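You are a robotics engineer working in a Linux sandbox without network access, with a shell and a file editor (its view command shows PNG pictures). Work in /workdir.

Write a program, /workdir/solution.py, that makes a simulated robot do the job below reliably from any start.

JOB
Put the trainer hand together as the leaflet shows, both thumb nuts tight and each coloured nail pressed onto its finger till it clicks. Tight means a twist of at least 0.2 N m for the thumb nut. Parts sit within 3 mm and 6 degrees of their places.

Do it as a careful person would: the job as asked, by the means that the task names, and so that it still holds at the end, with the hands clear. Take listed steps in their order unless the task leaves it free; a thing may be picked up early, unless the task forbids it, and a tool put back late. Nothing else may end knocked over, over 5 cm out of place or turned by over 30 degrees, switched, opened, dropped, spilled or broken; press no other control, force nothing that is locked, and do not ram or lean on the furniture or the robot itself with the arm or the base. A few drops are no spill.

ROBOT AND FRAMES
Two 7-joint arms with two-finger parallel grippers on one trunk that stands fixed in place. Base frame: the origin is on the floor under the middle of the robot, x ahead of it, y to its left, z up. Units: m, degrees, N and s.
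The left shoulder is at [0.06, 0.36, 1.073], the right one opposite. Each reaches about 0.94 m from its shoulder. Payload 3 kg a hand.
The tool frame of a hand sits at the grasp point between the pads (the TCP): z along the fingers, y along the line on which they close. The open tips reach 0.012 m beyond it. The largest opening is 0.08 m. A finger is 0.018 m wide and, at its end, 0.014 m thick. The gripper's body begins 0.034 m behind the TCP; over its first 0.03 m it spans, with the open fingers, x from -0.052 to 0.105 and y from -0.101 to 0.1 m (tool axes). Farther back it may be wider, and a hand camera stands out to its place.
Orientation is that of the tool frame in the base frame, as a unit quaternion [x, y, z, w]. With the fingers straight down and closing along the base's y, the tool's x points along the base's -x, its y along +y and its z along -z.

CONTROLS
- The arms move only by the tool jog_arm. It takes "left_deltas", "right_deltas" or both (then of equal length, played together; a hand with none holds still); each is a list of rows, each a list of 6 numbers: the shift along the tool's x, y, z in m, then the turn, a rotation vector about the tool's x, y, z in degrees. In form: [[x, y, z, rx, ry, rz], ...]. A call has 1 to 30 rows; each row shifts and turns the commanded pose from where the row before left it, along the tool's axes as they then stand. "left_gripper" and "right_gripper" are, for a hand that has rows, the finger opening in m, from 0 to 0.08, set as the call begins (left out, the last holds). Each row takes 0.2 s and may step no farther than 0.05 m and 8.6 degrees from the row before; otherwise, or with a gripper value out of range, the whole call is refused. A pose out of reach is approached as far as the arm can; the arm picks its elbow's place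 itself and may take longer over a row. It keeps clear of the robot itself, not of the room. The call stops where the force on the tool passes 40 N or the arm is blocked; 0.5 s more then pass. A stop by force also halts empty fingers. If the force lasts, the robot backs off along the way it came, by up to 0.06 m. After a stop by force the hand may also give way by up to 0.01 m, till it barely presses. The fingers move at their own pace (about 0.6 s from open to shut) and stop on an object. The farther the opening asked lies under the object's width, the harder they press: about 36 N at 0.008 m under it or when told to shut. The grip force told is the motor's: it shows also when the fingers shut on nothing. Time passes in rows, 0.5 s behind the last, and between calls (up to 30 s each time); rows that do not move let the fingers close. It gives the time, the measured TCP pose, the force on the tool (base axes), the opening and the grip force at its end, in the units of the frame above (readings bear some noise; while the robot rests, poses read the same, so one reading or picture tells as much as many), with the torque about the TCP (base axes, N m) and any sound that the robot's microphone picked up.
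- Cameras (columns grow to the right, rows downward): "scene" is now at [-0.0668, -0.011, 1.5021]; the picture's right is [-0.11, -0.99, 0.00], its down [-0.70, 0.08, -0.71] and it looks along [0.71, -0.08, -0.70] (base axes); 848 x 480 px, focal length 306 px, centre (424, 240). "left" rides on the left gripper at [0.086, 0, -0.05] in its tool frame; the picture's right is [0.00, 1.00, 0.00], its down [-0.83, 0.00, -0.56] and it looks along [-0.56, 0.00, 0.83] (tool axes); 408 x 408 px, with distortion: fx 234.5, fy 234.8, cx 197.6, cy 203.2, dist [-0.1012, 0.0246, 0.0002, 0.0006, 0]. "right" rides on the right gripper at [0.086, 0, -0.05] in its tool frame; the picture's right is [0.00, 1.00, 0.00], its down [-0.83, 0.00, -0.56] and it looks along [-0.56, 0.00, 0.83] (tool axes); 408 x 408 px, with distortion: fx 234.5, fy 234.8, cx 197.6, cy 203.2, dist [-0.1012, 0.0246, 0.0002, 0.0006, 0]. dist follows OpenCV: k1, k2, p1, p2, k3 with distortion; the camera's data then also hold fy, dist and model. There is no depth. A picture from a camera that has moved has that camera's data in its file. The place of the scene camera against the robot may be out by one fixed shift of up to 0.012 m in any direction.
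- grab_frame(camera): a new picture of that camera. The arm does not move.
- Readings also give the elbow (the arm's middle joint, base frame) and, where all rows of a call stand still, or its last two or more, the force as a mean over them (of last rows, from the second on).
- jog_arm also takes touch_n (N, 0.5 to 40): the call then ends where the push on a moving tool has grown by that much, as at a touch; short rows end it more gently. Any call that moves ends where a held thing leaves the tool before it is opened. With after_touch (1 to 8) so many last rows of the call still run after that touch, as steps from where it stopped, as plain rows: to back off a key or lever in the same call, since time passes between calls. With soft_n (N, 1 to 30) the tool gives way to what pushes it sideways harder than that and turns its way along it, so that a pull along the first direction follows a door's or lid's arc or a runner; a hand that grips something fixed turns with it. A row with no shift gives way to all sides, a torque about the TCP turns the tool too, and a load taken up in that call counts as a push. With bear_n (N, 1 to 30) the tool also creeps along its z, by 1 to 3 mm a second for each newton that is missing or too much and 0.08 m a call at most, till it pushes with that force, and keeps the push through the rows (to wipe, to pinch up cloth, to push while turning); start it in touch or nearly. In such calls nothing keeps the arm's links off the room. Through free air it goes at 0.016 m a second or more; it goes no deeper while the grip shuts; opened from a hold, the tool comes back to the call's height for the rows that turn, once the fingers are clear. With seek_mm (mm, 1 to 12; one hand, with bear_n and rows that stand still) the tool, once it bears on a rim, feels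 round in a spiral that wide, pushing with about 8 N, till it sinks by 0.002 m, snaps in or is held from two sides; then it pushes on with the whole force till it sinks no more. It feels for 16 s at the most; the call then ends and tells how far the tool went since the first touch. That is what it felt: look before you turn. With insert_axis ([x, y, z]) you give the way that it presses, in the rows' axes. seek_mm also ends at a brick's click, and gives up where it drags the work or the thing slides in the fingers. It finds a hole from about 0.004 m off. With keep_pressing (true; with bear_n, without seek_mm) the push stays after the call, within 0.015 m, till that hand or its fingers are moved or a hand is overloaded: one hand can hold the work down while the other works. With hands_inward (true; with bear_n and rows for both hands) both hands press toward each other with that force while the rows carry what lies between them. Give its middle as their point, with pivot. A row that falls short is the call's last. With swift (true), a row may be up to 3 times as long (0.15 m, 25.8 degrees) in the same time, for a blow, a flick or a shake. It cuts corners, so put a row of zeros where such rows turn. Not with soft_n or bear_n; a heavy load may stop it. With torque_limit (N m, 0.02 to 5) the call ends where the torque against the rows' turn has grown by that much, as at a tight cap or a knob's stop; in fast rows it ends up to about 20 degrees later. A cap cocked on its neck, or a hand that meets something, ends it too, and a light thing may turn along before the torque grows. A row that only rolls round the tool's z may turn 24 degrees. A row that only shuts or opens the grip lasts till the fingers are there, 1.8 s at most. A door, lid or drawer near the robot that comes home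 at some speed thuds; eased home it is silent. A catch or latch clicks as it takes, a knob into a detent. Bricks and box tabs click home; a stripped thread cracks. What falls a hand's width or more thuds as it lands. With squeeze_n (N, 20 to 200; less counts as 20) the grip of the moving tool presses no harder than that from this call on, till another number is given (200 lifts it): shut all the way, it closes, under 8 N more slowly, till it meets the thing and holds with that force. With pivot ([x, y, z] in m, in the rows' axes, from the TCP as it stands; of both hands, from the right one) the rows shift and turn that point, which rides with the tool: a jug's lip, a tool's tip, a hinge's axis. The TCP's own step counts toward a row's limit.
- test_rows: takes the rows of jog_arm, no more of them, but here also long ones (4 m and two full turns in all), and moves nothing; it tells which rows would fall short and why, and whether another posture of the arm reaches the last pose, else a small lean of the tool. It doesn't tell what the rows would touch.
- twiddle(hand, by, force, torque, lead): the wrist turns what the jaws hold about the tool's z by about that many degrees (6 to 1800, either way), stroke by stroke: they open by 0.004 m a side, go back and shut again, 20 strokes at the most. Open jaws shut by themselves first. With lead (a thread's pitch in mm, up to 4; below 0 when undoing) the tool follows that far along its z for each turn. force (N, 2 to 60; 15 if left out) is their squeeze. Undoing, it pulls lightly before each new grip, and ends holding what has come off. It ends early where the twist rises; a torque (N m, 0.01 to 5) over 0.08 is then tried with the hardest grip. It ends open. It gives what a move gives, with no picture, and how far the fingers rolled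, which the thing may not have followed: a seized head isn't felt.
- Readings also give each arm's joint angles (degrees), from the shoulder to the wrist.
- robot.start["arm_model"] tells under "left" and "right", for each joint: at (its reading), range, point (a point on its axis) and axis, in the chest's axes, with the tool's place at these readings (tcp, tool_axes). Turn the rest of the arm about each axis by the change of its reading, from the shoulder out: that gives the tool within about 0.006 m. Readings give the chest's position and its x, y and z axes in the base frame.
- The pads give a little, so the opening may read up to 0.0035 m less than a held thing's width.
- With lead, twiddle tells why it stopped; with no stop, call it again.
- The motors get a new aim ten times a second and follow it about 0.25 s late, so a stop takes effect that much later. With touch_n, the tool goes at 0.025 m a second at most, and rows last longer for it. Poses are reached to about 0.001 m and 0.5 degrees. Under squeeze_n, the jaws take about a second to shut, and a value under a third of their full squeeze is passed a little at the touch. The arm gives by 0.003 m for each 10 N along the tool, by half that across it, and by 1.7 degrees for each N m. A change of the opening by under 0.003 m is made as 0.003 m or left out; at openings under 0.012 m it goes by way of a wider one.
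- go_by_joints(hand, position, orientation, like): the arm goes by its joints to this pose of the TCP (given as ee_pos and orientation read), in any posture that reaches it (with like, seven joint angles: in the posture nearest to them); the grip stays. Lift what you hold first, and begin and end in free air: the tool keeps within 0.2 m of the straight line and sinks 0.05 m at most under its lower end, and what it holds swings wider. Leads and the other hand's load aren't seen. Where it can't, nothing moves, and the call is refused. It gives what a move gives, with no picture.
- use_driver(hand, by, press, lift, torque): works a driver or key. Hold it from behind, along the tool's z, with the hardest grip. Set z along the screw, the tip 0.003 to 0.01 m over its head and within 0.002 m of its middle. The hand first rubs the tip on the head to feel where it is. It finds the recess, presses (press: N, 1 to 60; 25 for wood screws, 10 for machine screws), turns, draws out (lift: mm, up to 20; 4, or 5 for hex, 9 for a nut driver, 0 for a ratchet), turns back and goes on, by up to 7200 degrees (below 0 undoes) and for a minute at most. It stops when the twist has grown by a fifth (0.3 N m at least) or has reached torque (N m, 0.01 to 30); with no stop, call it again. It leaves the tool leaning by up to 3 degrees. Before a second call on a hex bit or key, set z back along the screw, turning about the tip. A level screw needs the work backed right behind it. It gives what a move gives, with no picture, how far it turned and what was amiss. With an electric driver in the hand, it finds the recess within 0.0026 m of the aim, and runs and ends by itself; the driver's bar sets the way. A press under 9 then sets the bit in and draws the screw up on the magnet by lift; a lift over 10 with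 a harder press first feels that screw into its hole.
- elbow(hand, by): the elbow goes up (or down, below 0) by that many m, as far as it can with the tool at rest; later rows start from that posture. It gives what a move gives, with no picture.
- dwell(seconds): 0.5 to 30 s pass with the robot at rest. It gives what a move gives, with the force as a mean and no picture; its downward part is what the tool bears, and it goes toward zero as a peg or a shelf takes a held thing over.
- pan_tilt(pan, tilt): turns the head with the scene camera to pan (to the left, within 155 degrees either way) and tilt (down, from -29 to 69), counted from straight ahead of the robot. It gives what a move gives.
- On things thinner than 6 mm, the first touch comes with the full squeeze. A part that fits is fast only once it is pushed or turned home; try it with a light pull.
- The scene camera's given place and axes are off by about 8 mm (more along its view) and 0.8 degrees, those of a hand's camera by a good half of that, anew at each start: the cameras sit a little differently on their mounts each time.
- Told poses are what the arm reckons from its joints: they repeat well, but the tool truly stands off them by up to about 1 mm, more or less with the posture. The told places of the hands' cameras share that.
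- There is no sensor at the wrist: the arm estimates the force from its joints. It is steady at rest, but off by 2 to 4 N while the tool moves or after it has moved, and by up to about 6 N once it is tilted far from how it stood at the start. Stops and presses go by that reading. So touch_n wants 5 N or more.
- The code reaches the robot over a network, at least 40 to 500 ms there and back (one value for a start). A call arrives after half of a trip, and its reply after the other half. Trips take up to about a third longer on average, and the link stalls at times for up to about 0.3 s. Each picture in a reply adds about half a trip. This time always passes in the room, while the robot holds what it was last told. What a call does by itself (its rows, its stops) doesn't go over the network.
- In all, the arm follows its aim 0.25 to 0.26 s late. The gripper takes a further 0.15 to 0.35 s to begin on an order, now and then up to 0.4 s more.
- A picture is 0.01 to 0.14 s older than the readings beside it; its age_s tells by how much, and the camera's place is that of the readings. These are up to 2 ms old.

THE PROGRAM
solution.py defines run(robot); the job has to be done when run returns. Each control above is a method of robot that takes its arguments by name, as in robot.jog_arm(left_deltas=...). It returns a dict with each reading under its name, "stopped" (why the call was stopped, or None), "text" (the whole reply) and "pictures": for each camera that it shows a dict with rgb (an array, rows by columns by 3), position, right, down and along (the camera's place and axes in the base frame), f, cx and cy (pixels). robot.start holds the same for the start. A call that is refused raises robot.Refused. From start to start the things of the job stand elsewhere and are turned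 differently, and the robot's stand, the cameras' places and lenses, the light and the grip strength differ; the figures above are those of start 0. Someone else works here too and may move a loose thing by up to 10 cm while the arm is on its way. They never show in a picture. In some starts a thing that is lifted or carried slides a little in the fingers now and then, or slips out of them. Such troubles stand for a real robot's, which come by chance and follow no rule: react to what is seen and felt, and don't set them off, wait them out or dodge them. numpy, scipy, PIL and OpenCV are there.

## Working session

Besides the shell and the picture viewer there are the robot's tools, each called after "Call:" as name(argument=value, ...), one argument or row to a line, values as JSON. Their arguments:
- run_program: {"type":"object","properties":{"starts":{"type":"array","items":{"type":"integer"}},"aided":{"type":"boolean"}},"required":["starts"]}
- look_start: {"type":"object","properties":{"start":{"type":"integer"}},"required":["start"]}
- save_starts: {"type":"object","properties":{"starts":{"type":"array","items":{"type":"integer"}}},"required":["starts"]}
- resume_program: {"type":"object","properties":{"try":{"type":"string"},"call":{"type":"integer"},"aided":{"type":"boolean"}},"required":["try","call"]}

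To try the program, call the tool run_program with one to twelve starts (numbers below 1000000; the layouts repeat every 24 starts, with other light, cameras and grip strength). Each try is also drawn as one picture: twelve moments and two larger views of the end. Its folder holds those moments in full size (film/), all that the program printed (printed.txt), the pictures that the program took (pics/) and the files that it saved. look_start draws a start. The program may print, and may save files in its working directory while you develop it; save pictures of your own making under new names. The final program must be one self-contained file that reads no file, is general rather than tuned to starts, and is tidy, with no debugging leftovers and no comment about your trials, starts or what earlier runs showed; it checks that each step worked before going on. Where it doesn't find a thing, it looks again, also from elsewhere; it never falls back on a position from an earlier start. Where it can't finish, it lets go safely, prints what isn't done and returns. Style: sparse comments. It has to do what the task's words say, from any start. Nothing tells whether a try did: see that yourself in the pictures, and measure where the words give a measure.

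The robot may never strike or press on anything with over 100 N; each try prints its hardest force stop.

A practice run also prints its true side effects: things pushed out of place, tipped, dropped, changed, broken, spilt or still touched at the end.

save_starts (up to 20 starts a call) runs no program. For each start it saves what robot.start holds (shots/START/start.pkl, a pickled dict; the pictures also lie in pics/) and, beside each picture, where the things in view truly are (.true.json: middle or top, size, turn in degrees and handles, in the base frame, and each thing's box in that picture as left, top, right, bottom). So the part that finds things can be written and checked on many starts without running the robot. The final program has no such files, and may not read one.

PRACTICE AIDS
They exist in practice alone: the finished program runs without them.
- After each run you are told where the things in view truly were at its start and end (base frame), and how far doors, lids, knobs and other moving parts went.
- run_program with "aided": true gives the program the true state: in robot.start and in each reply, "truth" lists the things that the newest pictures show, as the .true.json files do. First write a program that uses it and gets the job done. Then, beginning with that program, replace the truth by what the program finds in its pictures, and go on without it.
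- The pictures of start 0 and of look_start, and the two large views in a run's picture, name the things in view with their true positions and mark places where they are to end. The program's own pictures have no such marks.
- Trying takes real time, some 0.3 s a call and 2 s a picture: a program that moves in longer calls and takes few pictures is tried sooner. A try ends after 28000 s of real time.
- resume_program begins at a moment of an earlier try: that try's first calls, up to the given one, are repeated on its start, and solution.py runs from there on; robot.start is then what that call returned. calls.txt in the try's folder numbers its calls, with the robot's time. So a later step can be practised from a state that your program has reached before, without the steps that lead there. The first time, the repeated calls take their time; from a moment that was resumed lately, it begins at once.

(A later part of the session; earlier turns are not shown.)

```bash
cd /workdir; cat mk.sh; wc -l src/*.py dev/*.py; cat src/00_head.py src/10_shapes.py src/12_parts.py
```

```text
#!/bin/bash
# mk.sh [dev files...] : build solution.py
cd /workdir; cat src/*.py "$@" > solution.py; python3 -m py_compile solution.py && wc -l solution.py
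   77 src/00_head.py
   65 src/10_shapes.py
   76 src/12_parts.py
  300 src/20_vision.py
  123 src/40_arm.py
   35 dev/c1.py
   12 dev/e1.py
   20 dev/e10.py
   25 dev/e11.py
   37 dev/e2.py
   40 dev/e3.py
   20 dev/e4.py
   33 dev/e5.py
   18 dev/e6.py
   19 dev/e7.py
   18 dev/e8.py
   27 dev/e9.py
   60 dev/geo.py
   80 dev/lib0.py
    6 dev/m1.py
   11 dev/m2.py
   20 dev/m3.py
   32 dev/m4.py
   16 dev/mont.py
  103 dev/shapes_fit.py
   47 dev/xlib.py
 1320 total
"""Assembles the trainer hand: cushion, palm, fingers, back, cuff, thumb nuts, nails."""
import itertools

import cv2
import numpy as np
from scipy import ndimage
from scipy.spatial import ConvexHull
from scipy.spatial.transform import Rotation

MM = 0.001
X, Y, Z = np.eye(3)


# ---------------------------------------------------------------- poses

def pose(at=(0, 0, 0), rot=None):
    T = np.eye(4)
    T[:3, 3] = at
    if rot is not None:
        T[:3, :3] = rot
    return T


def turn(axis, degrees):
    return pose(rot=Rotation.from_rotvec(np.radians(degrees) * np.asarray(axis, float)).as_matrix())


def inv(T):
    return pose(-T[:3, :3].T @ T[:3, 3], T[:3, :3].T)


def put(T, points):
    return np.asarray(points) @ T[:3, :3].T + T[:3, 3]


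def exp(d):
    return pose(d[:3], Rotation.from_rotvec(d[3:]).as_matrix())


def log(T):
    return np.r_[T[:3, 3], Rotation.from_matrix(T[:3, :3]).as_rotvec()]


def apart(A, B):
    """Distance in m and angle in degrees between two poses."""
    d = log(inv(A) @ B)
    return np.linalg.norm(d[:3]), np.degrees(np.linalg.norm(d[3:]))


def unit(v):
    return v / max(np.linalg.norm(v), 1e-12)


def heading(v):
    return np.degrees(np.arctan2(v[..., 1], v[..., 0]))


def wrap(degrees):
    return (degrees + 180) % 360 - 180


def raised(T, dz):
    return pose((0, 0, dz)) @ T


def flat(x, y, z, yaw=0):
    """A level pose, given in mm and degrees."""
    return pose(np.array([x, y, z]) * MM) @ turn(Z, yaw)


def about(point, T):
    return pose(point) @ T @ pose(-np.asarray(point))


def sigmas(mm, degrees):
    return np.r_[np.ones(3) * np.asarray(mm) * MM, np.radians(np.ones(3) * np.asarray(degrees))]


# ---------------------------------------------------------------- shapes (unions of convex pieces, sizes in mm)

def circle(r, at=(0, 0), n=24):
    a = np.arange(n) * 2 * np.pi / n
    return np.c_[at[0] + r * np.cos(a), at[1] + r * np.sin(a)]


def oblong(x0, x1, y0, y1):
    return np.array([[x0, y0], [x1, y0], [x1, y1], [x0, y1]], float)


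def prism(outline, z0, z1, corner=0.0, bevel=0.0):
    """A convex counter-clockwise outline, extruded, with rounded corners and bevelled edges."""
    outline = np.asarray(outline, float)
    rings = []
    steps = [(bevel, 0), (0.3 * bevel, 0.3 * bevel), (0, bevel)] if bevel else [(0, 0)]
    for inset, rise in steps:
        ring = outline
        if corner:
            ring = []
            for a, b, c in zip(np.roll(outline, 1, 0), outline, np.roll(outline, -1, 0)):
                m, n = (unit(np.array([e[1], -e[0]])) for e in (b - a, c - b))
                centre = b - corner * (m + n) / (1 + m @ n)
                ring += [centre + (corner - inset) * unit(m + (n - m) * t) for t in np.linspace(0, 1, 5)]
        rings += [np.c_[ring, np.full(len(ring), z)] for z in (z0 + rise, z1 - rise)]
    return np.vstack(rings)


def box(x0, x1, y0, y1, z0, z1):
    return prism(oblong(x0, x1, y0, y1), z0, z1)


class Solid:
    """A convex piece, as corners and as half-spaces."""

    def __init__(self, corners):
        self.corners = np.asarray(corners) * MM
        planes = np.unique(ConvexHull(self.corners).equations.round(6), axis=0)
        self.normals, self.offsets = planes[:, :3], -planes[:, 3]
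        self.centre = (self.corners.min(0) + self.corners.max(0)) / 2
        self.radius = np.linalg.norm(self.corners - self.centre, axis=1).max()

    def pierce(self, origins, directions, grown=0.0):
        """Where rays enter and leave; they miss where the first lies behind the second."""
        room = self.offsets + grown - origins @ self.normals.T
        rate = np.atleast_2d(directions) @ self.normals.T
        rate = np.where(np.abs(rate) < 1e-9, 1e-9, rate)
        t = room / rate
        return np.where(rate < 0, t, -np.inf).max(1), np.where(rate > 0, t, np.inf).min(1)


class Shape:
    """pieces show the part's colour, extras don't; holes are (x, y, z, radius, facing)."""

    def __init__(self, colour, pieces, holes=(), extras=(), pinches=(), rests=(0,)):
        self.colour, self.pinches, self.rests = colour, pinches, rests
        self.pieces = [Solid(p) for p in pieces]
        self.extras = [Solid(p) for p in extras]
        self.solids = self.pieces + self.extras
        self.holes = [(np.array(h[:3]) * MM, h[3] * MM, h[4]) for h in holes]
        self.points = np.vstack([p.corners for p in self.pieces])
        self.low, self.high = self.points.min(0), self.points.max(0)
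        self.centre = (self.low + self.high) / 2
        self.radius = np.linalg.norm(self.points - self.centre, axis=1).max()

# ---------------------------------------------------------------- the kit
# Frames: base and plates at the front stud with y toward the wrist, fingers at the eye and nails at the socket
# with x toward the tip; z = 0 is the underside.

STUD_GAP = 56
CUSHION_Z, PALM_Z, FINGER_Z, BACK_Z, CUFF_Z = 14, 23.2, 33.2, 44.4, 54.5
STUD_TOPS = (69, 74)
PEG_FROM_TIP, BED_Z = 14.2, 10.4

# The leaflet, from thumb to little finger: pin, heading, length, half width, nail.
DIGITS = {'thumb': ((-45.3, 3), -152, 68, 10.3, 'purple'),
          'index finger': ((-33, -32), -111, 82, 8.85, 'red'),
          'middle finger': ((-11, -32), -97, 96, 8.85, 'teal'),
          'ring finger': ((11, -32), -83, 82, 8.85, 'yellow'),
          'little finger': ((33, -32), -69, 66, 8.85, 'blue')}


def rod(x, y, radius, z0, z1):
    return prism(circle(radius, (x, y), 12), z0, z1)


def base_shape():
    cradles = []
    for pin, angle, length, half, _ in DIGITS.values():
        T, w = pose((*pin, 0)) @ turn(Z, angle) @ pose((length - 18, 0, 0)), half + 3.45
        walls = [(-w, w, FINGER_Z), (-w, 2.35 - w, 40), (w - 2.35, w, 40)]
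        cradles += [put(T, box(-4.6, 4.6, y0, y1, CUSHION_Z, top)) for y0, y1, top in walls]
    studs = [rod(0, y, 2.9, CUSHION_Z, top) for y, top in zip((0, STUD_GAP), STUD_TOPS)]
    return Shape('cradle', cradles, extras=[box(-112.5, 87.5, -141, 79, 0, CUSHION_Z)] + studs)


def plate(height, bevel):
    return [prism(oblong(-26.1, 26.1, 10, 74), 0, height, 7.8, bevel),
            prism([(-26.1, 38), (-54.3, 5), (-38, -39.7), (39.8, -39.7), (43, -2.2), (26.1, 38)], 0, height, 7.8, bevel)]


def stud_holes(height):
    return [(0, y, z, 3.45, facing) for y in (0, STUD_GAP) for z, facing in ((height, 1), (0, -1))]


def palm_shape():
    block = [prism(oblong(-25.3, 25.3, 10, 73), 8, 21.2, 3, 1.5),
             prism([(-25.3, 36), (-31.4, 10), (-31.4, -19), (39.1, -19), (39.1, -5), (25.3, 36)], 8, 21.2, 3, 1.5)]
    return Shape('skin', plate(10.2, 2.4) + block, stud_holes(21.2), [rod(*d[0], 2.5, 10, 19.5) for d in DIGITS.values()])


def finger_shape(length, half):
    bed = np.vstack([prism(oblong(20, length - 3.5, -half, half), 0, BED_Z, 4.5, 4.4),
                     prism(oblong(20, length, 3.6 - half, half - 3.6), 1.65, BED_Z, 2.6, 2.5)])
    pieces = [prism(circle(7.5), 0, 10.5), box(0, 16, -5.1, 5.1, 0, 10.5), bed,
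              prism(oblong(11.9, length - 22.3, -half, half), 0, 13.7, 4.5, 4.4)]
    return Shape('skin', pieces, [(0, 0, 10.5, 3.2, 1), (0, 0, 0, 3.2, -1)],
                 [rod(length - PEG_FROM_TIP, 0, 1.75, BED_Z, 12.8)])


def cuff_shape():
    pieces = [box(-29.8, 29.8, -14, 14, 16.35, 20.75), box(-29.8, -27.3, -14, 14, 0, 20.75), box(27.3, 29.8, -14, 14, 0, 20.75)]
    return Shape('pink', pieces, [(0, 0, 20.75, 3.6, 1), (0, 0, 16.35, 3.6, -1)])


def nail_shape(colour):
    side = np.c_[[-10.5, -9.5, -7, -3, 6, 11, 15, 18.7, 19.9], [2.7, 5.1, 6.9, 7.5, 7.6, 7.1, 6.0, 3.3, 1.0]]
    rim, middle = np.vstack([side * (1, -1), side[::-1]]), np.array([3.5, 0])
    layers = [np.c_[middle + (rim - middle) * k, np.full(len(rim), z)] for k, z in ((1, 0), (1, 2), (0.87, 3), (0.35, 5))]
    return Shape(colour, [np.vstack(layers)], [(0, 0, 0, 2.1, -1)])


BASE = base_shape()
CUSHION = Shape('plum', [prism(oblong(-28, 28, -36.3, 73.7), 0, 9.2, 5.7, 3.4)], stud_holes(9.2))
PALM = palm_shape()
BACK = Shape('skin', plate(10.05, 3.9), stud_holes(10.05))
CUFF = cuff_shape()
NUT = Shape('brass', [prism(circle(12.85, n=32), 3.8, 14)], [(0, 0, 14, 3.2, 1)], [rod(0, 0, 7, 0, 3.8)])
FINGERS = {(length, half): finger_shape(length, half) for _, _, length, half, _ in DIGITS.values()}
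NAILS = {d[4]: nail_shape(d[4]) for d in DIGITS.values()}
```

```bash
cd /workdir; cat src/20_vision.py src/40_arm.py
```

```text
# ---------------------------------------------------------------- pictures

# Direction (degrees), tolerance, least and greatest strength of (log R/G, log B/G).
COLOURS = {
    'skin': (-41, 19, 0.15, 0.62), 'brass': (-76, 16, 0.28, 9), 'cradle': (41, 22, 0.12, 0.42),
    'plum': (29, 16, 0.30, 9), 'pink': (31, 16, 0.33, 9), 'board': (135, 45, 0.055, 0.3),
    'purple': (63, 15, 0.42, 9), 'blue': (115, 20, 0.40, 9), 'red': (8, 14, 0.50, 9),
    'teal': (178, 24, 0.35, 9), 'yellow': (-84, 13, 0.45, 9)}


def likeness(rgb, colour):
    angle, spread, least, most = COLOURS[colour]
    q = np.log(np.maximum(rgb, 0) + 5)
    u, v = q[..., 0] - q[..., 1], q[..., 2] - q[..., 1]
    strength = np.hypot(u, v)
    off = np.abs(wrap(np.degrees(np.arctan2(v, u)) - angle))
    terms = [(spread - off) / (0.6 * spread), (strength - least) / (0.6 * least), (most - strength) / (0.3 * most)]
    return np.clip(0.5 + np.min(terms, 0), 0, 1)


def tint(rgb, colour):
    a = np.radians(COLOURS[colour][0])
    return np.cos(a) * (rgb[..., 0] - rgb[..., 1]) + np.sin(a) * (rgb[..., 2] - rgb[..., 1])


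def sample(image, uv):
    uv = np.asarray(uv, np.float32)
    flat = uv.reshape(-1, uv.shape[-2], 2)
    out = cv2.remap(image, flat, None, cv2.INTER_LINEAR, borderMode=cv2.BORDER_REPLICATE)
    return out.reshape(uv.shape[:-1] + image.shape[2:])


def jaws(gap):
    """Convex pieces of the two gripper fingers in the tool frame."""
    g = gap / MM / 2
    parts = [box(-9.5, 9.5, g, g + 15, -5, 12.5),
             np.vstack([box(-10, 10, g + 8, g + 16, -5, -5), box(-11, 11, g + 17, g + 26, -22, -22)]),
             box(-11, 11, g + 11, g + 27, -40, -21)]
    return [p * MM * (1, side, 1) for p in parts for side in (1, -1)]


def camera_pose(picture):
    axes = np.stack([picture[k] for k in ('right', 'down', 'along')], 1)
    return pose(picture['position'], Rotation.from_matrix(axes).as_matrix())


class Eye:
    """What has been learnt about one hand camera."""

    def __init__(self, on_tool):
        self.on_tool = on_tool
        self.mount = np.eye(4)
        self.white = np.ones(3, np.float32)


class View:
    def __init__(self, eye, picture, gap):
        self.eye, self.gap, self.raw = eye, gap, picture['rgb']
        self.told = camera_pose(picture)
        self.tool = self.told @ inv(eye.on_tool)
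        self.focal = np.array([picture['f'], picture.get('fy', picture['f'])])
        self.middle = np.array([picture['cx'], picture['cy']])
        self.dist = np.array(picture.get('dist', np.zeros(5)), float)
        self.size = np.array(self.raw.shape[1::-1])
        self.refresh()

    def refresh(self):
        self.rgb = self.raw.astype(np.float32) / self.eye.white
        self.maps = {}
        hidden = np.zeros(self.raw.shape[:2], np.uint8)
        body = box(-25, 22, -100, 100, -50, -35) * MM
        to_camera = inv(self.eye.on_tool @ self.eye.mount)
        for piece in jaws(self.gap) + [body]:
            cv2.fillPoly(hidden, [self.polygon(put(to_camera, piece))], 1)
        hidden = cv2.dilate(hidden, np.ones((5, 5), np.uint8))
        hidden[:3], hidden[-3:], hidden[:, :3], hidden[:, -3:] = 1, 1, 1, 1
        self.open = 1 - hidden.astype(np.float32)

    @property
    def camera(self):
        return self.told @ self.eye.mount

    def pixels(self, P):
        p = P[..., :2] / np.maximum(P[..., 2:], 1e-3)
        x, y = p[..., 0], p[..., 1]
        k1, k2, p1, p2, k3 = self.dist
        r = np.minimum(x * x + y * y, 3.0)
        bent = np.stack([x * k + 2 * p1 * x * y + p2 * (r + 2 * x * x),
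                         y * k + p1 * (r + 2 * y * y) + 2 * p2 * x * y], -1)
        return np.clip(bent * self.focal + self.middle, -5000, 5000)

    def project(self, points):
        return self.pixels(put(inv(self.camera), points))

    def polygon(self, P, scale=1):
        ring = P[hull(P)]
        t = np.linspace(0, 1, 6, endpoint=False)[:, None]
        dense = ring[:, None] * (1 - t) + np.roll(ring, -1, 0)[:, None] * t
        return np.round(self.pixels(dense.reshape(-1, 3)) * scale).astype(np.int32)

    def on_plane(self, uv, z):
        K = np.array([[self.focal[0], 0, self.middle[0]], [0, self.focal[1], self.middle[1]], [0, 0, 1]])
        n = cv2.undistortPoints(np.asarray(uv, float).reshape(-1, 1, 2), K, self.dist).reshape(-1, 2)
        C = self.camera
        rays = np.c_[n, np.ones(len(n))] @ C[:3, :3].T
        return C[:3, 3] + rays * ((z - C[2, 3]) / np.minimum(rays[:, 2], -1e-3))[:, None]

    def shows(self, colour):
        if colour not in self.maps:
            self.maps[colour] = likeness(cv2.GaussianBlur(self.rgb, (0, 0), 0.8), colour).astype(np.float32)
        return self.maps[colour]

    def plan(self, image, xs, ys, z):
        """The image as it falls on a level plane, and where that is in sight."""
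        grid = np.stack(np.meshgrid(xs, ys, [z], indexing='ij'), -1)[:, :, 0]
        return sample(image, self.project(grid)), self.sees(grid)

    def sees(self, points):
        P = put(inv(self.camera), points)
        return (sample(self.open, self.pixels(P)) > 0.9) & (P[..., 2] > 0.02)

    def cover(self, things):
        mask = np.zeros(self.raw.shape[:2], np.uint8)
        for solids, T in things:
            M = inv(self.camera) @ T
            for solid in solids:
                P = put(M, solid.corners)
                if P[:, 2].min() > 0.02:
                    cv2.fillPoly(mask, [self.polygon(P, 8)], 1, shift=3)
        return mask


def hull(P):
    flat = (P[:, :2] / np.maximum(P[:, 2:], 1e-3)).astype(np.float32)
    return cv2.convexHull(flat, returnPoints=False)[:, 0]


def outline(view, shape, M, spacing=2.5):
    """Points of the shape on its silhouette and hole rims, with the direction along the edge."""
    polygons, found = [], []
    for solid in shape.pieces:
        piece = solid.corners
        P = put(M, piece)
        if P[:, 2].min() < 0.004:
            continue
        order = hull(P)
        ring = piece[order]
        flat = P[order, :2] / P[order, 2:] * view.focal
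        edge = np.roll(flat, -1, 0) - flat
        length = np.maximum(np.linalg.norm(edge, axis=1), 1e-9)
        start = np.r_[0, np.cumsum(length)]
        s = np.arange(0.5, start[-1], max(spacing, start[-1] / 400))
        i = np.searchsorted(start, s) - 1
        t = ((s - start[i]) / length[i])[:, None]
        along = np.roll(ring, -1, 0) - ring
        normal = np.c_[edge[:, 1], -edge[:, 0]] / length[:, None]
        polygons.append((normal, (normal * flat).sum(1)))
        found.append((ring[i] + t * along[i], along[i], flat[i] + t * edge[i] + 1.2 * normal[i]))
    points, tangents, rims = [np.zeros((0, 3))], [np.zeros((0, 3))], [np.zeros(0, bool)]
    for k, (p, along, outside) in enumerate(found):
        free = np.ones(len(p), bool)
        for j, (normal, offset) in enumerate(polygons):
            if j != k:
                free &= (outside @ normal.T - offset).max(1) > 0
        points.append(p[free])
        tangents.append(along[free])
        rims.append(np.zeros(free.sum(), bool))
    lens = inv(M)[:3, 3]
    for centre, radius, facing in shape.holes:
        if facing * unit(lens - centre)[2] > 0.35 and put(M, centre)[2] > 0.02:
            ring = np.c_[circle(1, n=20), np.zeros(20)]
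            points.append(centre + radius * ring)
            tangents.append(-facing * np.cross(Z, ring))
            rims.append(np.ones(20, bool))
    return np.vstack(points), np.vstack(tangents), np.concatenate(rims)


def masked(P, rim, colour, others):
    """Which points (camera frame) lie behind other things, or before things of the same colour."""
    hidden = np.zeros(len(P), bool)
    depth = np.linalg.norm(P, axis=1)
    rays = P / depth[:, None]
    for shape, M in others:
        lens = inv(M)[:3, 3]
        for solid in shape.solids:
            centre = put(M, solid.centre)
            near = np.flatnonzero(~hidden & (centre @ centre - (rays @ centre) ** 2 < (solid.radius + 0.002) ** 2))
            if len(near):
                alike = shape.colour == colour and solid in shape.pieces
                enter, leave = solid.pierce(lens, rays[near] @ M[:3, :3], 1.2 * MM * alike)
                behind = enter < depth[near] - (5 if alike else 2) * MM
                hidden[near] = (enter < leave) & (leave > 0) & (behind | (alike & ~rim[near]))
    return hidden


def edges(view, shape, M, reach, others):
    """Looks across the predicted outline for the real edge; M takes the shape into the camera frame."""
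    points, tangents, rim = outline(view, shape, M)
    P = put(M, points)
    if not len(P):
        return None
    keep = (sample(view.open, view.pixels(P)) > 0.9) & (P[:, 2] > 0.02)
    keep[keep] = ~masked(P[keep], rim[keep], shape.colour, others)
    if not keep.any():
        return None
    points, tangents, rim, P = (a[keep] for a in (points, tangents, rim, P))
    uv, per_mm = view.pixels(P), view.focal[0] * MM / P[:, 2]
    tangents = tangents / np.maximum(np.linalg.norm(tangents, axis=1), 1e-12)[:, None]
    along = view.pixels(P + 1e-5 * tangents @ M[:3, :3].T) - uv
    normal = np.c_[along[:, 1], -along[:, 0]] / np.maximum(np.linalg.norm(along, axis=1), 1e-12)[:, None]
    span = np.clip(reach * per_mm, 2, 30)[:, None]
    s = np.arange(-np.ceil(span.max()) - 4, np.ceil(span.max()) + 4.01, 0.5)
    line = uv[:, None] + s[:, None] * normal[:, None]
    rgb = sample(view.rgb, line)
    like = ndimage.uniform_filter1d(sample(view.shows(shape.colour), line), 3, 1)
    inner, outer = np.roll(like, 5, 1), np.roll(like, -5, 1)
    light = ndimage.uniform_filter1d(rgb.mean(2), 9, 1) + 15
    slope = -ndimage.gaussian_filter1d(tint(rgb, shape.colour), 1.6, 1, order=1)
    weight = inner * (1 - outer)
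    if rim.any():
        slope[rim] = ndimage.gaussian_filter1d(tint(rgb[rim], shape.colour) + rgb[rim].mean(2) / 2, 1.4, 1, order=1) * -1
        weight[rim] = inner[rim] * (np.abs(s) <= np.maximum(2.5 * per_mm[rim, None], 2))
    peak = (slope >= np.roll(slope, 1, 1)) & (slope > np.roll(slope, -1, 1)) & (np.abs(s) <= span)
    peak &= (weight > 0.3) & (slope > np.where(rim, 0.03, 0.008)[:, None] * light)
    peak &= sample(view.open, line) > 0.9
    merit = peak * np.sqrt(np.abs(slope)) * weight / (1 + (s / (0.8 * span)) ** 2)
    k = np.clip(merit.argmax(1), 1, len(s) - 2)
    i = np.arange(len(k))
    a, b, c = slope[i, k - 1], slope[i, k], slope[i, k + 1]
    shift = s[k] + 0.25 * np.clip((a - c) / np.minimum(a - 2 * b + c, -1e-9), -1, 1)
    hit = merit[i, k] > 0
    return dict(count=len(hit), points=points[hit], normal=normal[hit], rim=rim[hit], span=span[hit, 0],
                grain=np.maximum(0.8, 0.4 * per_mm[hit]), target=(uv + shift[:, None] * normal)[hit])


def misfit(view, M, seen):
    """Edge distances in pixels, and their derivatives by the shape's pose and by the camera's."""
    p, n = seen['points'], seen['normal']
    P = put(M, p)
    uv = view.pixels(P + 1e-6 * np.eye(4, 3)[:, None])
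    g = ((uv[:3] - uv[3]) * n).sum(2).T / 1e-6
    local = g @ M[:3, :3]
    return ((uv[3] - seen['target']) * n).sum(1), np.c_[local, np.cross(p, local)], -np.c_[g, np.cross(P, g)]


class Fit:
    """The pose T of a rigid set of shapes, refined on the edges in some views.

    sigma ties it to the prior. A held set is fitted in the tool frame; with mounts, the cameras are fitted too.
    score is the share of the outline in sight that was found, count the number of its points.
    """

    def __init__(self, members, T, views, sigma, reaches, others=(), prior=None, held=False, mounts=False):
        self.shape = members[0][0]
        C = pose(self.shape.centre)
        prior = T if prior is None else prior
        eyes = list({id(v.eye): v.eye for v in views}.values()) if mounts else []
        slack = np.zeros((len(views), 6))
        loose = sigmas(0.35, 0.07) * (1 if len(views) > 1 and not held else 0.01)
        ties = 1 / np.concatenate([sigma] + [loose] * len(views) + [sigmas(7, 0.8)] * len(eyes)) ** 2

        def lens(k):
            eye = views[k].eye
            return inv(eye.on_tool @ eye.mount if held else views[k].camera @ exp(slack[k]))

        for reach in reaches:
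            seen = []
            for k, view in enumerate(views):
                L = lens(k)
                around = [(s, (inv(view.camera) if held else L) @ P) for s, P in others]
                for i, (shape, offset) in enumerate(members):
                    rest = [(s, L @ T @ P) for j, (s, P) in enumerate(members) if j != i]
                    found = edges(view, shape, L @ T @ offset, reach, around + rest)
                    if found:
                        found['points'] = put(offset, found['points'])
                        seen.append((k, found))
            for width in (1.2, 0.7, 0.5):
                state = np.concatenate([log(inv(prior @ C) @ T @ C), slack.ravel()] + [log(e.mount) for e in eyes])
                H, g = np.diag(ties), ties * state
                for k, found in seen:
                    r, by_pose, by_camera = misfit(views[k], lens(k) @ T, found)
                    by_pose[:, 3:] -= np.cross(C[:3, 3], by_pose[:, :3])
                    blocks = [0, 1 + k] + ([1 + len(views) + eyes.index(views[k].eye)] if mounts else [])
                    J = np.hstack([by_pose] + [by_camera] * (len(blocks) - 1) + [r[:, None]])
                    w = np.where(found['rim'], 1.2, 0.6) / (found['grain'] * (1 + (r / (width * found['span'])) ** 2)) ** 2
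                    bleed = J.T @ (w * ~found['rim'])
                    N = J.T @ (J * w[:, None]) - np.outer(bleed, bleed) / (w @ ~found['rim'] + 1 / 0.3 ** 2)
                    index = (6 * np.array(blocks)[:, None] + np.arange(6)).ravel()
                    H[np.ix_(index, index)] += N[:-1, :-1]
                    g[index] += N[:-1, -1]
                d = -np.linalg.solve(H, g).reshape(-1, 6)
                T = T @ C @ exp(d[0]) @ inv(C)
                slack += d[1:1 + len(views)]
                for eye, change in zip(eyes, d[1 + len(views):]):
                    eye.mount = eye.mount @ exp(change)
        self.T, self.slack, self.count = T, slack, sum(found['count'] for _, found in seen)
        close = sum(np.exp(-0.5 * (misfit(views[k], lens(k) @ T, found)[0] / found['grain']) ** 2).sum() for k, found in seen)
        self.score = close / max(self.count, 30)

# ---------------------------------------------------------------- arms

DOWN = pose(rot=np.diag([-1.0, 1, -1]))
STILL = [0.0] * 6


class Trouble(Exception):
    """A step went wrong in a way that a new look and a new try may mend."""


def tilt_of(T):
    """The rotation vector that leans a downward tool into T's direction."""
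    z = T[..., :3, 2]
    axis = np.cross(-Z, z)
    size = np.linalg.norm(axis, axis=-1, keepdims=True)
    return axis / np.maximum(size, 1e-12) * np.arctan2(size, -z[..., 2:])


class Arm:
    """at is the measured pose of the tool, aim the commanded one."""

    def __init__(self, robot, side):
        self.robot, self.side = robot, side
        self.sign = 1 if side == 'left' else -1
        chest = pose(robot.start['chest position'], np.transpose(robot.start['chest axes']))
        self.shoulder = put(chest, robot.start['arm_model'][side]['point'][0])
        self.read(robot.start)
        self.aim, self.settled, self.opening = self.at, 2, self.gap
        self.load = None
        self.eye = Eye(inv(self.at) @ camera_pose(robot.start['pictures'][side]))

    def read(self, reply):
        side = self.side
        self.at = pose(reply[side + '_ee_pos'], Rotation.from_quat(reply[side + '_orientation']).as_matrix())
        self.gap, self.force = reply[side + '_finger_gap'], np.array(reply[side + '_force'])
        self.reply = reply

    def call(self, name, **arguments):
        self.read(getattr(self.robot, name)(**arguments))
        return self.reply['stopped']

    def resync(self):
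        self.aim, self.settled = self.at, 0

    def stance(self, T):
        """How far the arm stretches, the tool's yaw, and how far that is from the middle of the wrist's range."""
        z = T[..., :3, 2]
        wrist = T[..., :3, 3] - 0.207 * z - self.shoulder
        along = (wrist * z).sum(-1)
        stretch = np.hypot(along, np.linalg.norm(wrist - along[..., None] * z, axis=-1) - 0.088)
        middle = heading(wrist) - 45 * self.sign
        x = T[..., :3, 0]
        upright = x + (z - Z) * (x[..., 2:] / np.maximum(1 - z[..., 2:], 1e-6))
        twist = wrap(heading(-upright) - middle)
        return stretch, middle + twist, np.abs(twist)

    def reaches(self, T, spare=0.0):
        stretch, _, twist = self.stance(T)
        return (stretch < 0.706 - spare) & (twist < 150)

    def between(self, A, B, step, degrees=8.0):
        """Poses from A to B that turn the wrist the way round that its range allows."""
        a, b = (np.r_[T[:3, 3], tilt_of(T), self.stance(T)[1]] for T in (A, B))
        angle = np.hypot(b[6] - a[6], np.degrees(np.linalg.norm(b[3:6] - a[3:6])))
        angle *= 1 + 0.4 * max(np.linalg.norm(a[3:6]), np.linalg.norm(b[3:6]))
        count = max(1, int(np.ceil(max(np.linalg.norm(b[:3] - a[:3]) / step, angle / degrees))))
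        return [exp(s[:6]) @ turn(Z, s[6]) @ DOWN for s in np.linspace(a, b, count + 1)[1:]]

    def rows(self, goals, step):
        rows, T = [], self.aim
        for goal in goals:
            if rows:
                rows.append(STILL)
            for P in self.between(T, goal, step):
                d = log(inv(T) @ P)
                rows.append([float(v) for v in np.r_[d[:3], np.degrees(d[3:])]])
                T = P
        return rows

    def jog(self, rows, opening=None, **options):
        if opening is not None:
            self.opening = options[self.side + '_gripper'] = float(np.clip(opening, 0, 0.08))
        stopped = self.call('jog_arm', **{self.side + '_deltas': rows}, **options)
        for row in rows:
            self.aim = self.aim @ exp(np.r_[row[:3], np.radians(row[3:])])
        if stopped or 'bear_n' in options:
            self.resync()
        if self.load and (self.gap < self.load.width - 0.005 or 'left the tool' in (stopped or '')):
            self.load = None
            raise Trouble('the part slipped out of the grip')
        return stopped

    def go(self, *goals, step=0.045, opening=None, **options):
        """Moves through the goals; tells why it was stopped, if it was."""
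        rows = self.rows(goals, step)
        for first in range(0, len(rows), 30):
            stopped = self.jog(rows[first:first + 30], opening, **options)
            if stopped:
                return stopped
        return None

    def fly(self, *goals, **options):
        """A move that ends in free air, where the measured pose also tells where the commanded one is."""
        stopped = self.go(*goals, **options)
        distance, angle = apart(self.aim, self.at)
        if stopped or distance > 0.006 or angle > 4:
            self.resync()
            raise Trouble(f'the {self.side} arm did not get there: {stopped or "it fell short"}')
        self.settled += 1
        self.aim = self.aim @ exp(log(inv(self.aim) @ self.at) / min(self.settled, 8))

    def set_jaws(self, opening):
        return self.jog([STILL], opening)

    def look(self):
        return View(self.eye, self.robot.grab_frame(camera=self.side)['pictures'][self.side], self.gap)

    def facing(self, rotation, target, distance, sideways=0.0):
        """The tool pose of this rotation whose camera sees the target from that distance, clear of the jaws."""
        lens = self.eye.on_tool @ self.eye.mount
        ray = unit(np.array([np.tan(np.radians(sideways)), -0.1, 1]))
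        return pose(target - rotation[:3, :3] @ put(lens, distance * ray), rotation[:3, :3])
```

```bash
cd /workdir; cat dev/xlib.py dev/e11.py
```

```text
import pickle
from PIL import Image
ORIG={'trainer hand base':(12.5,31,-37),'hand cushion':(0,-18.7,-4.8),'trainer palm':(5.7,-17.1,-11),'trainer hand back':(5.7,-17.1,-5.5),'wrist cuff':(0,0,-10.4),'thumb nut':(0,0,-7)}
for n,L in (('trainer thumb',68),('trainer medium finger',82),('trainer long finger',96),('trainer short finger',66)): ORIG[n]=(-(L-7.5)/2,0,-7.4)
for c in NAILS: ORIG[c+' trainer nail']=(-4.7,0,-2.8)
def true_pose(t):
    extra=-90 if ('finger' in t['name'] or t['name']=='trainer thumb' or 'nail' in t['name']) else 0
    return pose(t['centre'])@turn(Z,t['yaw']+extra)@flat(*ORIG[t['name']])
class Lab:
    def __init__(s,robot):
        if len(robot.start.get('pictures',{}))<3:
            am=robot.start.get('arm_model') or {h:{'point':[[.06,y,0]]} for h,y in (('left',.36),('right',-.36))}; st=robot.dwell(seconds=1); st['pictures']={h:robot.grab_frame(camera=h)['pictures'][h] for h in ('left','right')}; st['arm_model']=am; robot.start=st
        s.r=robot; s.L=Arm(robot,'left'); s.R=Arm(robot,'right'); s.truth=list(robot.start.get('truth') or [])
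    def see(s,cam='scene',name=None):
        r=s.r.grab_frame(camera=cam); s.truth=r['truth']
        if name:
            p=r['pictures'][cam]; Image.fromarray(p['rgb']).save(f'snap_{name}.png'); pickle.dump((p,r['truth']),open(f'snap_{name}.pkl','wb'))
        return r['truth']
    def get(s,name,k=0):
        t=[t for t in s.truth if t['name']==name]
        return true_pose(t[k]) if len(t)>k else None
    def tell(s,*names):
        for t in s.truth:
            if any(n in t['name'] for n in names): print('   true',t['name'],t['centre'],t['yaw'],t['tilt'],t['foot_top_z'])
def grip(x,y,z,yaw,pitch=0):
    return flat(x,y,z,yaw)@DOWN@turn(Y,-pitch)
def say(a,tag,ref=None):
    d='' if ref is None else np.round((a.at[:3,3]-ref[:3,3])/MM,1)
    t=a.reply['text']; snd=[l for l in t.split('\n') if 'sound' in l or 'heard' in l]
    print(tag,d,'F',a.force,'gap',a.gap,'t',a.reply['time_s'],(a.reply['stopped'] or '')[-150:],snd)
def pick(a,P,G,op,lift=.07):
    T=P@G; print("" if a.reaches(T) else "FAR",end="")
    a.go(raised(a.aim,max(0,.87-a.aim[2,3])),raised(T,.09),opening=op); a.go(raised(T,.01),T,step=.025); a.set_jaws(0); say(a,'shut',T)
    s=a.go(raised(T,lift),step=.025)
    if s: say(a,'lift')
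def seek(a,n=8,mm=5):
    a.jog([[0.]*6]*2,bear_n=n,seek_mm=mm,insert_axis=[float(v) for v in a.aim[:3,:3].T@-Z]); print('   seek',a.reply.get(f'the {a.side} tool went since the first touch'),a.reply['stopped'])
def setdown(a,goal,G,top,op,dz=0):
    H=lambda z: raised(goal,z*MM)@G
    print("" if a.reaches(H(0)) else "FAR",end="")
    s=a.go(raised(a.aim,max(0,.845-a.aim[2,3])),raised(H(0),.845-H(0)[2,3]),H(top+3),step=.03)
    if s: say(a,'carry')
    s=a.go(H(dz),step=.005,touch_n=7); say(a,'down',H(0))
    if s and a.at[2,3]-H(0)[2,3]>.003+dz*MM: seek(a); say(a,'after seek',H(0)); a.go(raised(a.aim,.001))
    a.set_jaws(op); a.go(raised(a.aim,.06))
def brief(a):
    print('     ',{k:v for k,v in a.reply.items() if not k.startswith(('left','right','chest','head','text','pictures','truth','time','stopped in'))})
def run(robot):
    g=Lab(robot); rec=[]; t0=robot.start['truth']; B=g.get('trainer hand base'); touch={}
    def park(a): a.fly(flat(500,450*a.sign,980)@DOWN,opening=.08)
    def shot(a,yaw,target,d,tag):
        for lean in (0,8,16,24,32):
            toward=unit((a.shoulder-target)*(1,1,0))
            T=a.facing(turn(np.cross(Z,toward),lean)@turn(Z,yaw)@DOWN,np.array(target),d)
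            if a.reaches(T): break
        else: print('skip',tag); return
        a.fly(T,opening=.08); r=robot.grab_frame(camera=a.side); rec.append((a.side,tag,r['pictures'][a.side],a.gap,r['truth']))
    park(g.R)
    for a in (g.L,g.R):
        s=a.sign
        shot(a,0,np.array([.75,.06*s,.75]),.36,'A'); shot(a,45*s,np.array([.78,.33*s,.75]),.30,'D'); shot(a,0,np.array([.76,.30*s,.75]),.33,'B'); shot(a,-60*s,np.array([.78,.30*s,.75]),.30,'C')
        c=put(B,np.array([-20,-70,27])*MM)
        for yaw,d in ((-130,.22),(-65,.2),(0,.17),(55,.2)): shot(a,yaw*s,c,d,f'c{yaw}')
        zs=[]
        for x,y in ((605,130),(605,200),(605,400),(605,470),(605,50)):
            p=np.array([x,y*s])*MM
            if min(np.hypot(*(np.array(t['centre'][:2])-p))-max(t['size'][:2])*(.75 if 'base' in t['name'] else .5) for t in t0)>.035: break
        T=flat(x,y*s,760)@DOWN; a.fly(raised(T,.12),opening=0); a.fly(raised(T,.004),step=.04); a.go(raised(T,-.02),step=.004,touch_n=6); zs.append(a.at[2,3]); f=a.force[2]
        a.jog([STILL]*3,bear_n=6); zs.append(a.at[2,3]); touch[a.side]=(x,y*s,zs,f,a.force[2]); a.fly(raised(a.aim,.12))
        park(a)
    st={k:v for k,v in robot.start.items() if k!='text'}
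    pickle.dump(dict(start=st,rec=rec,touch=touch),open('survey.pkl','wb')); print(touch)
```

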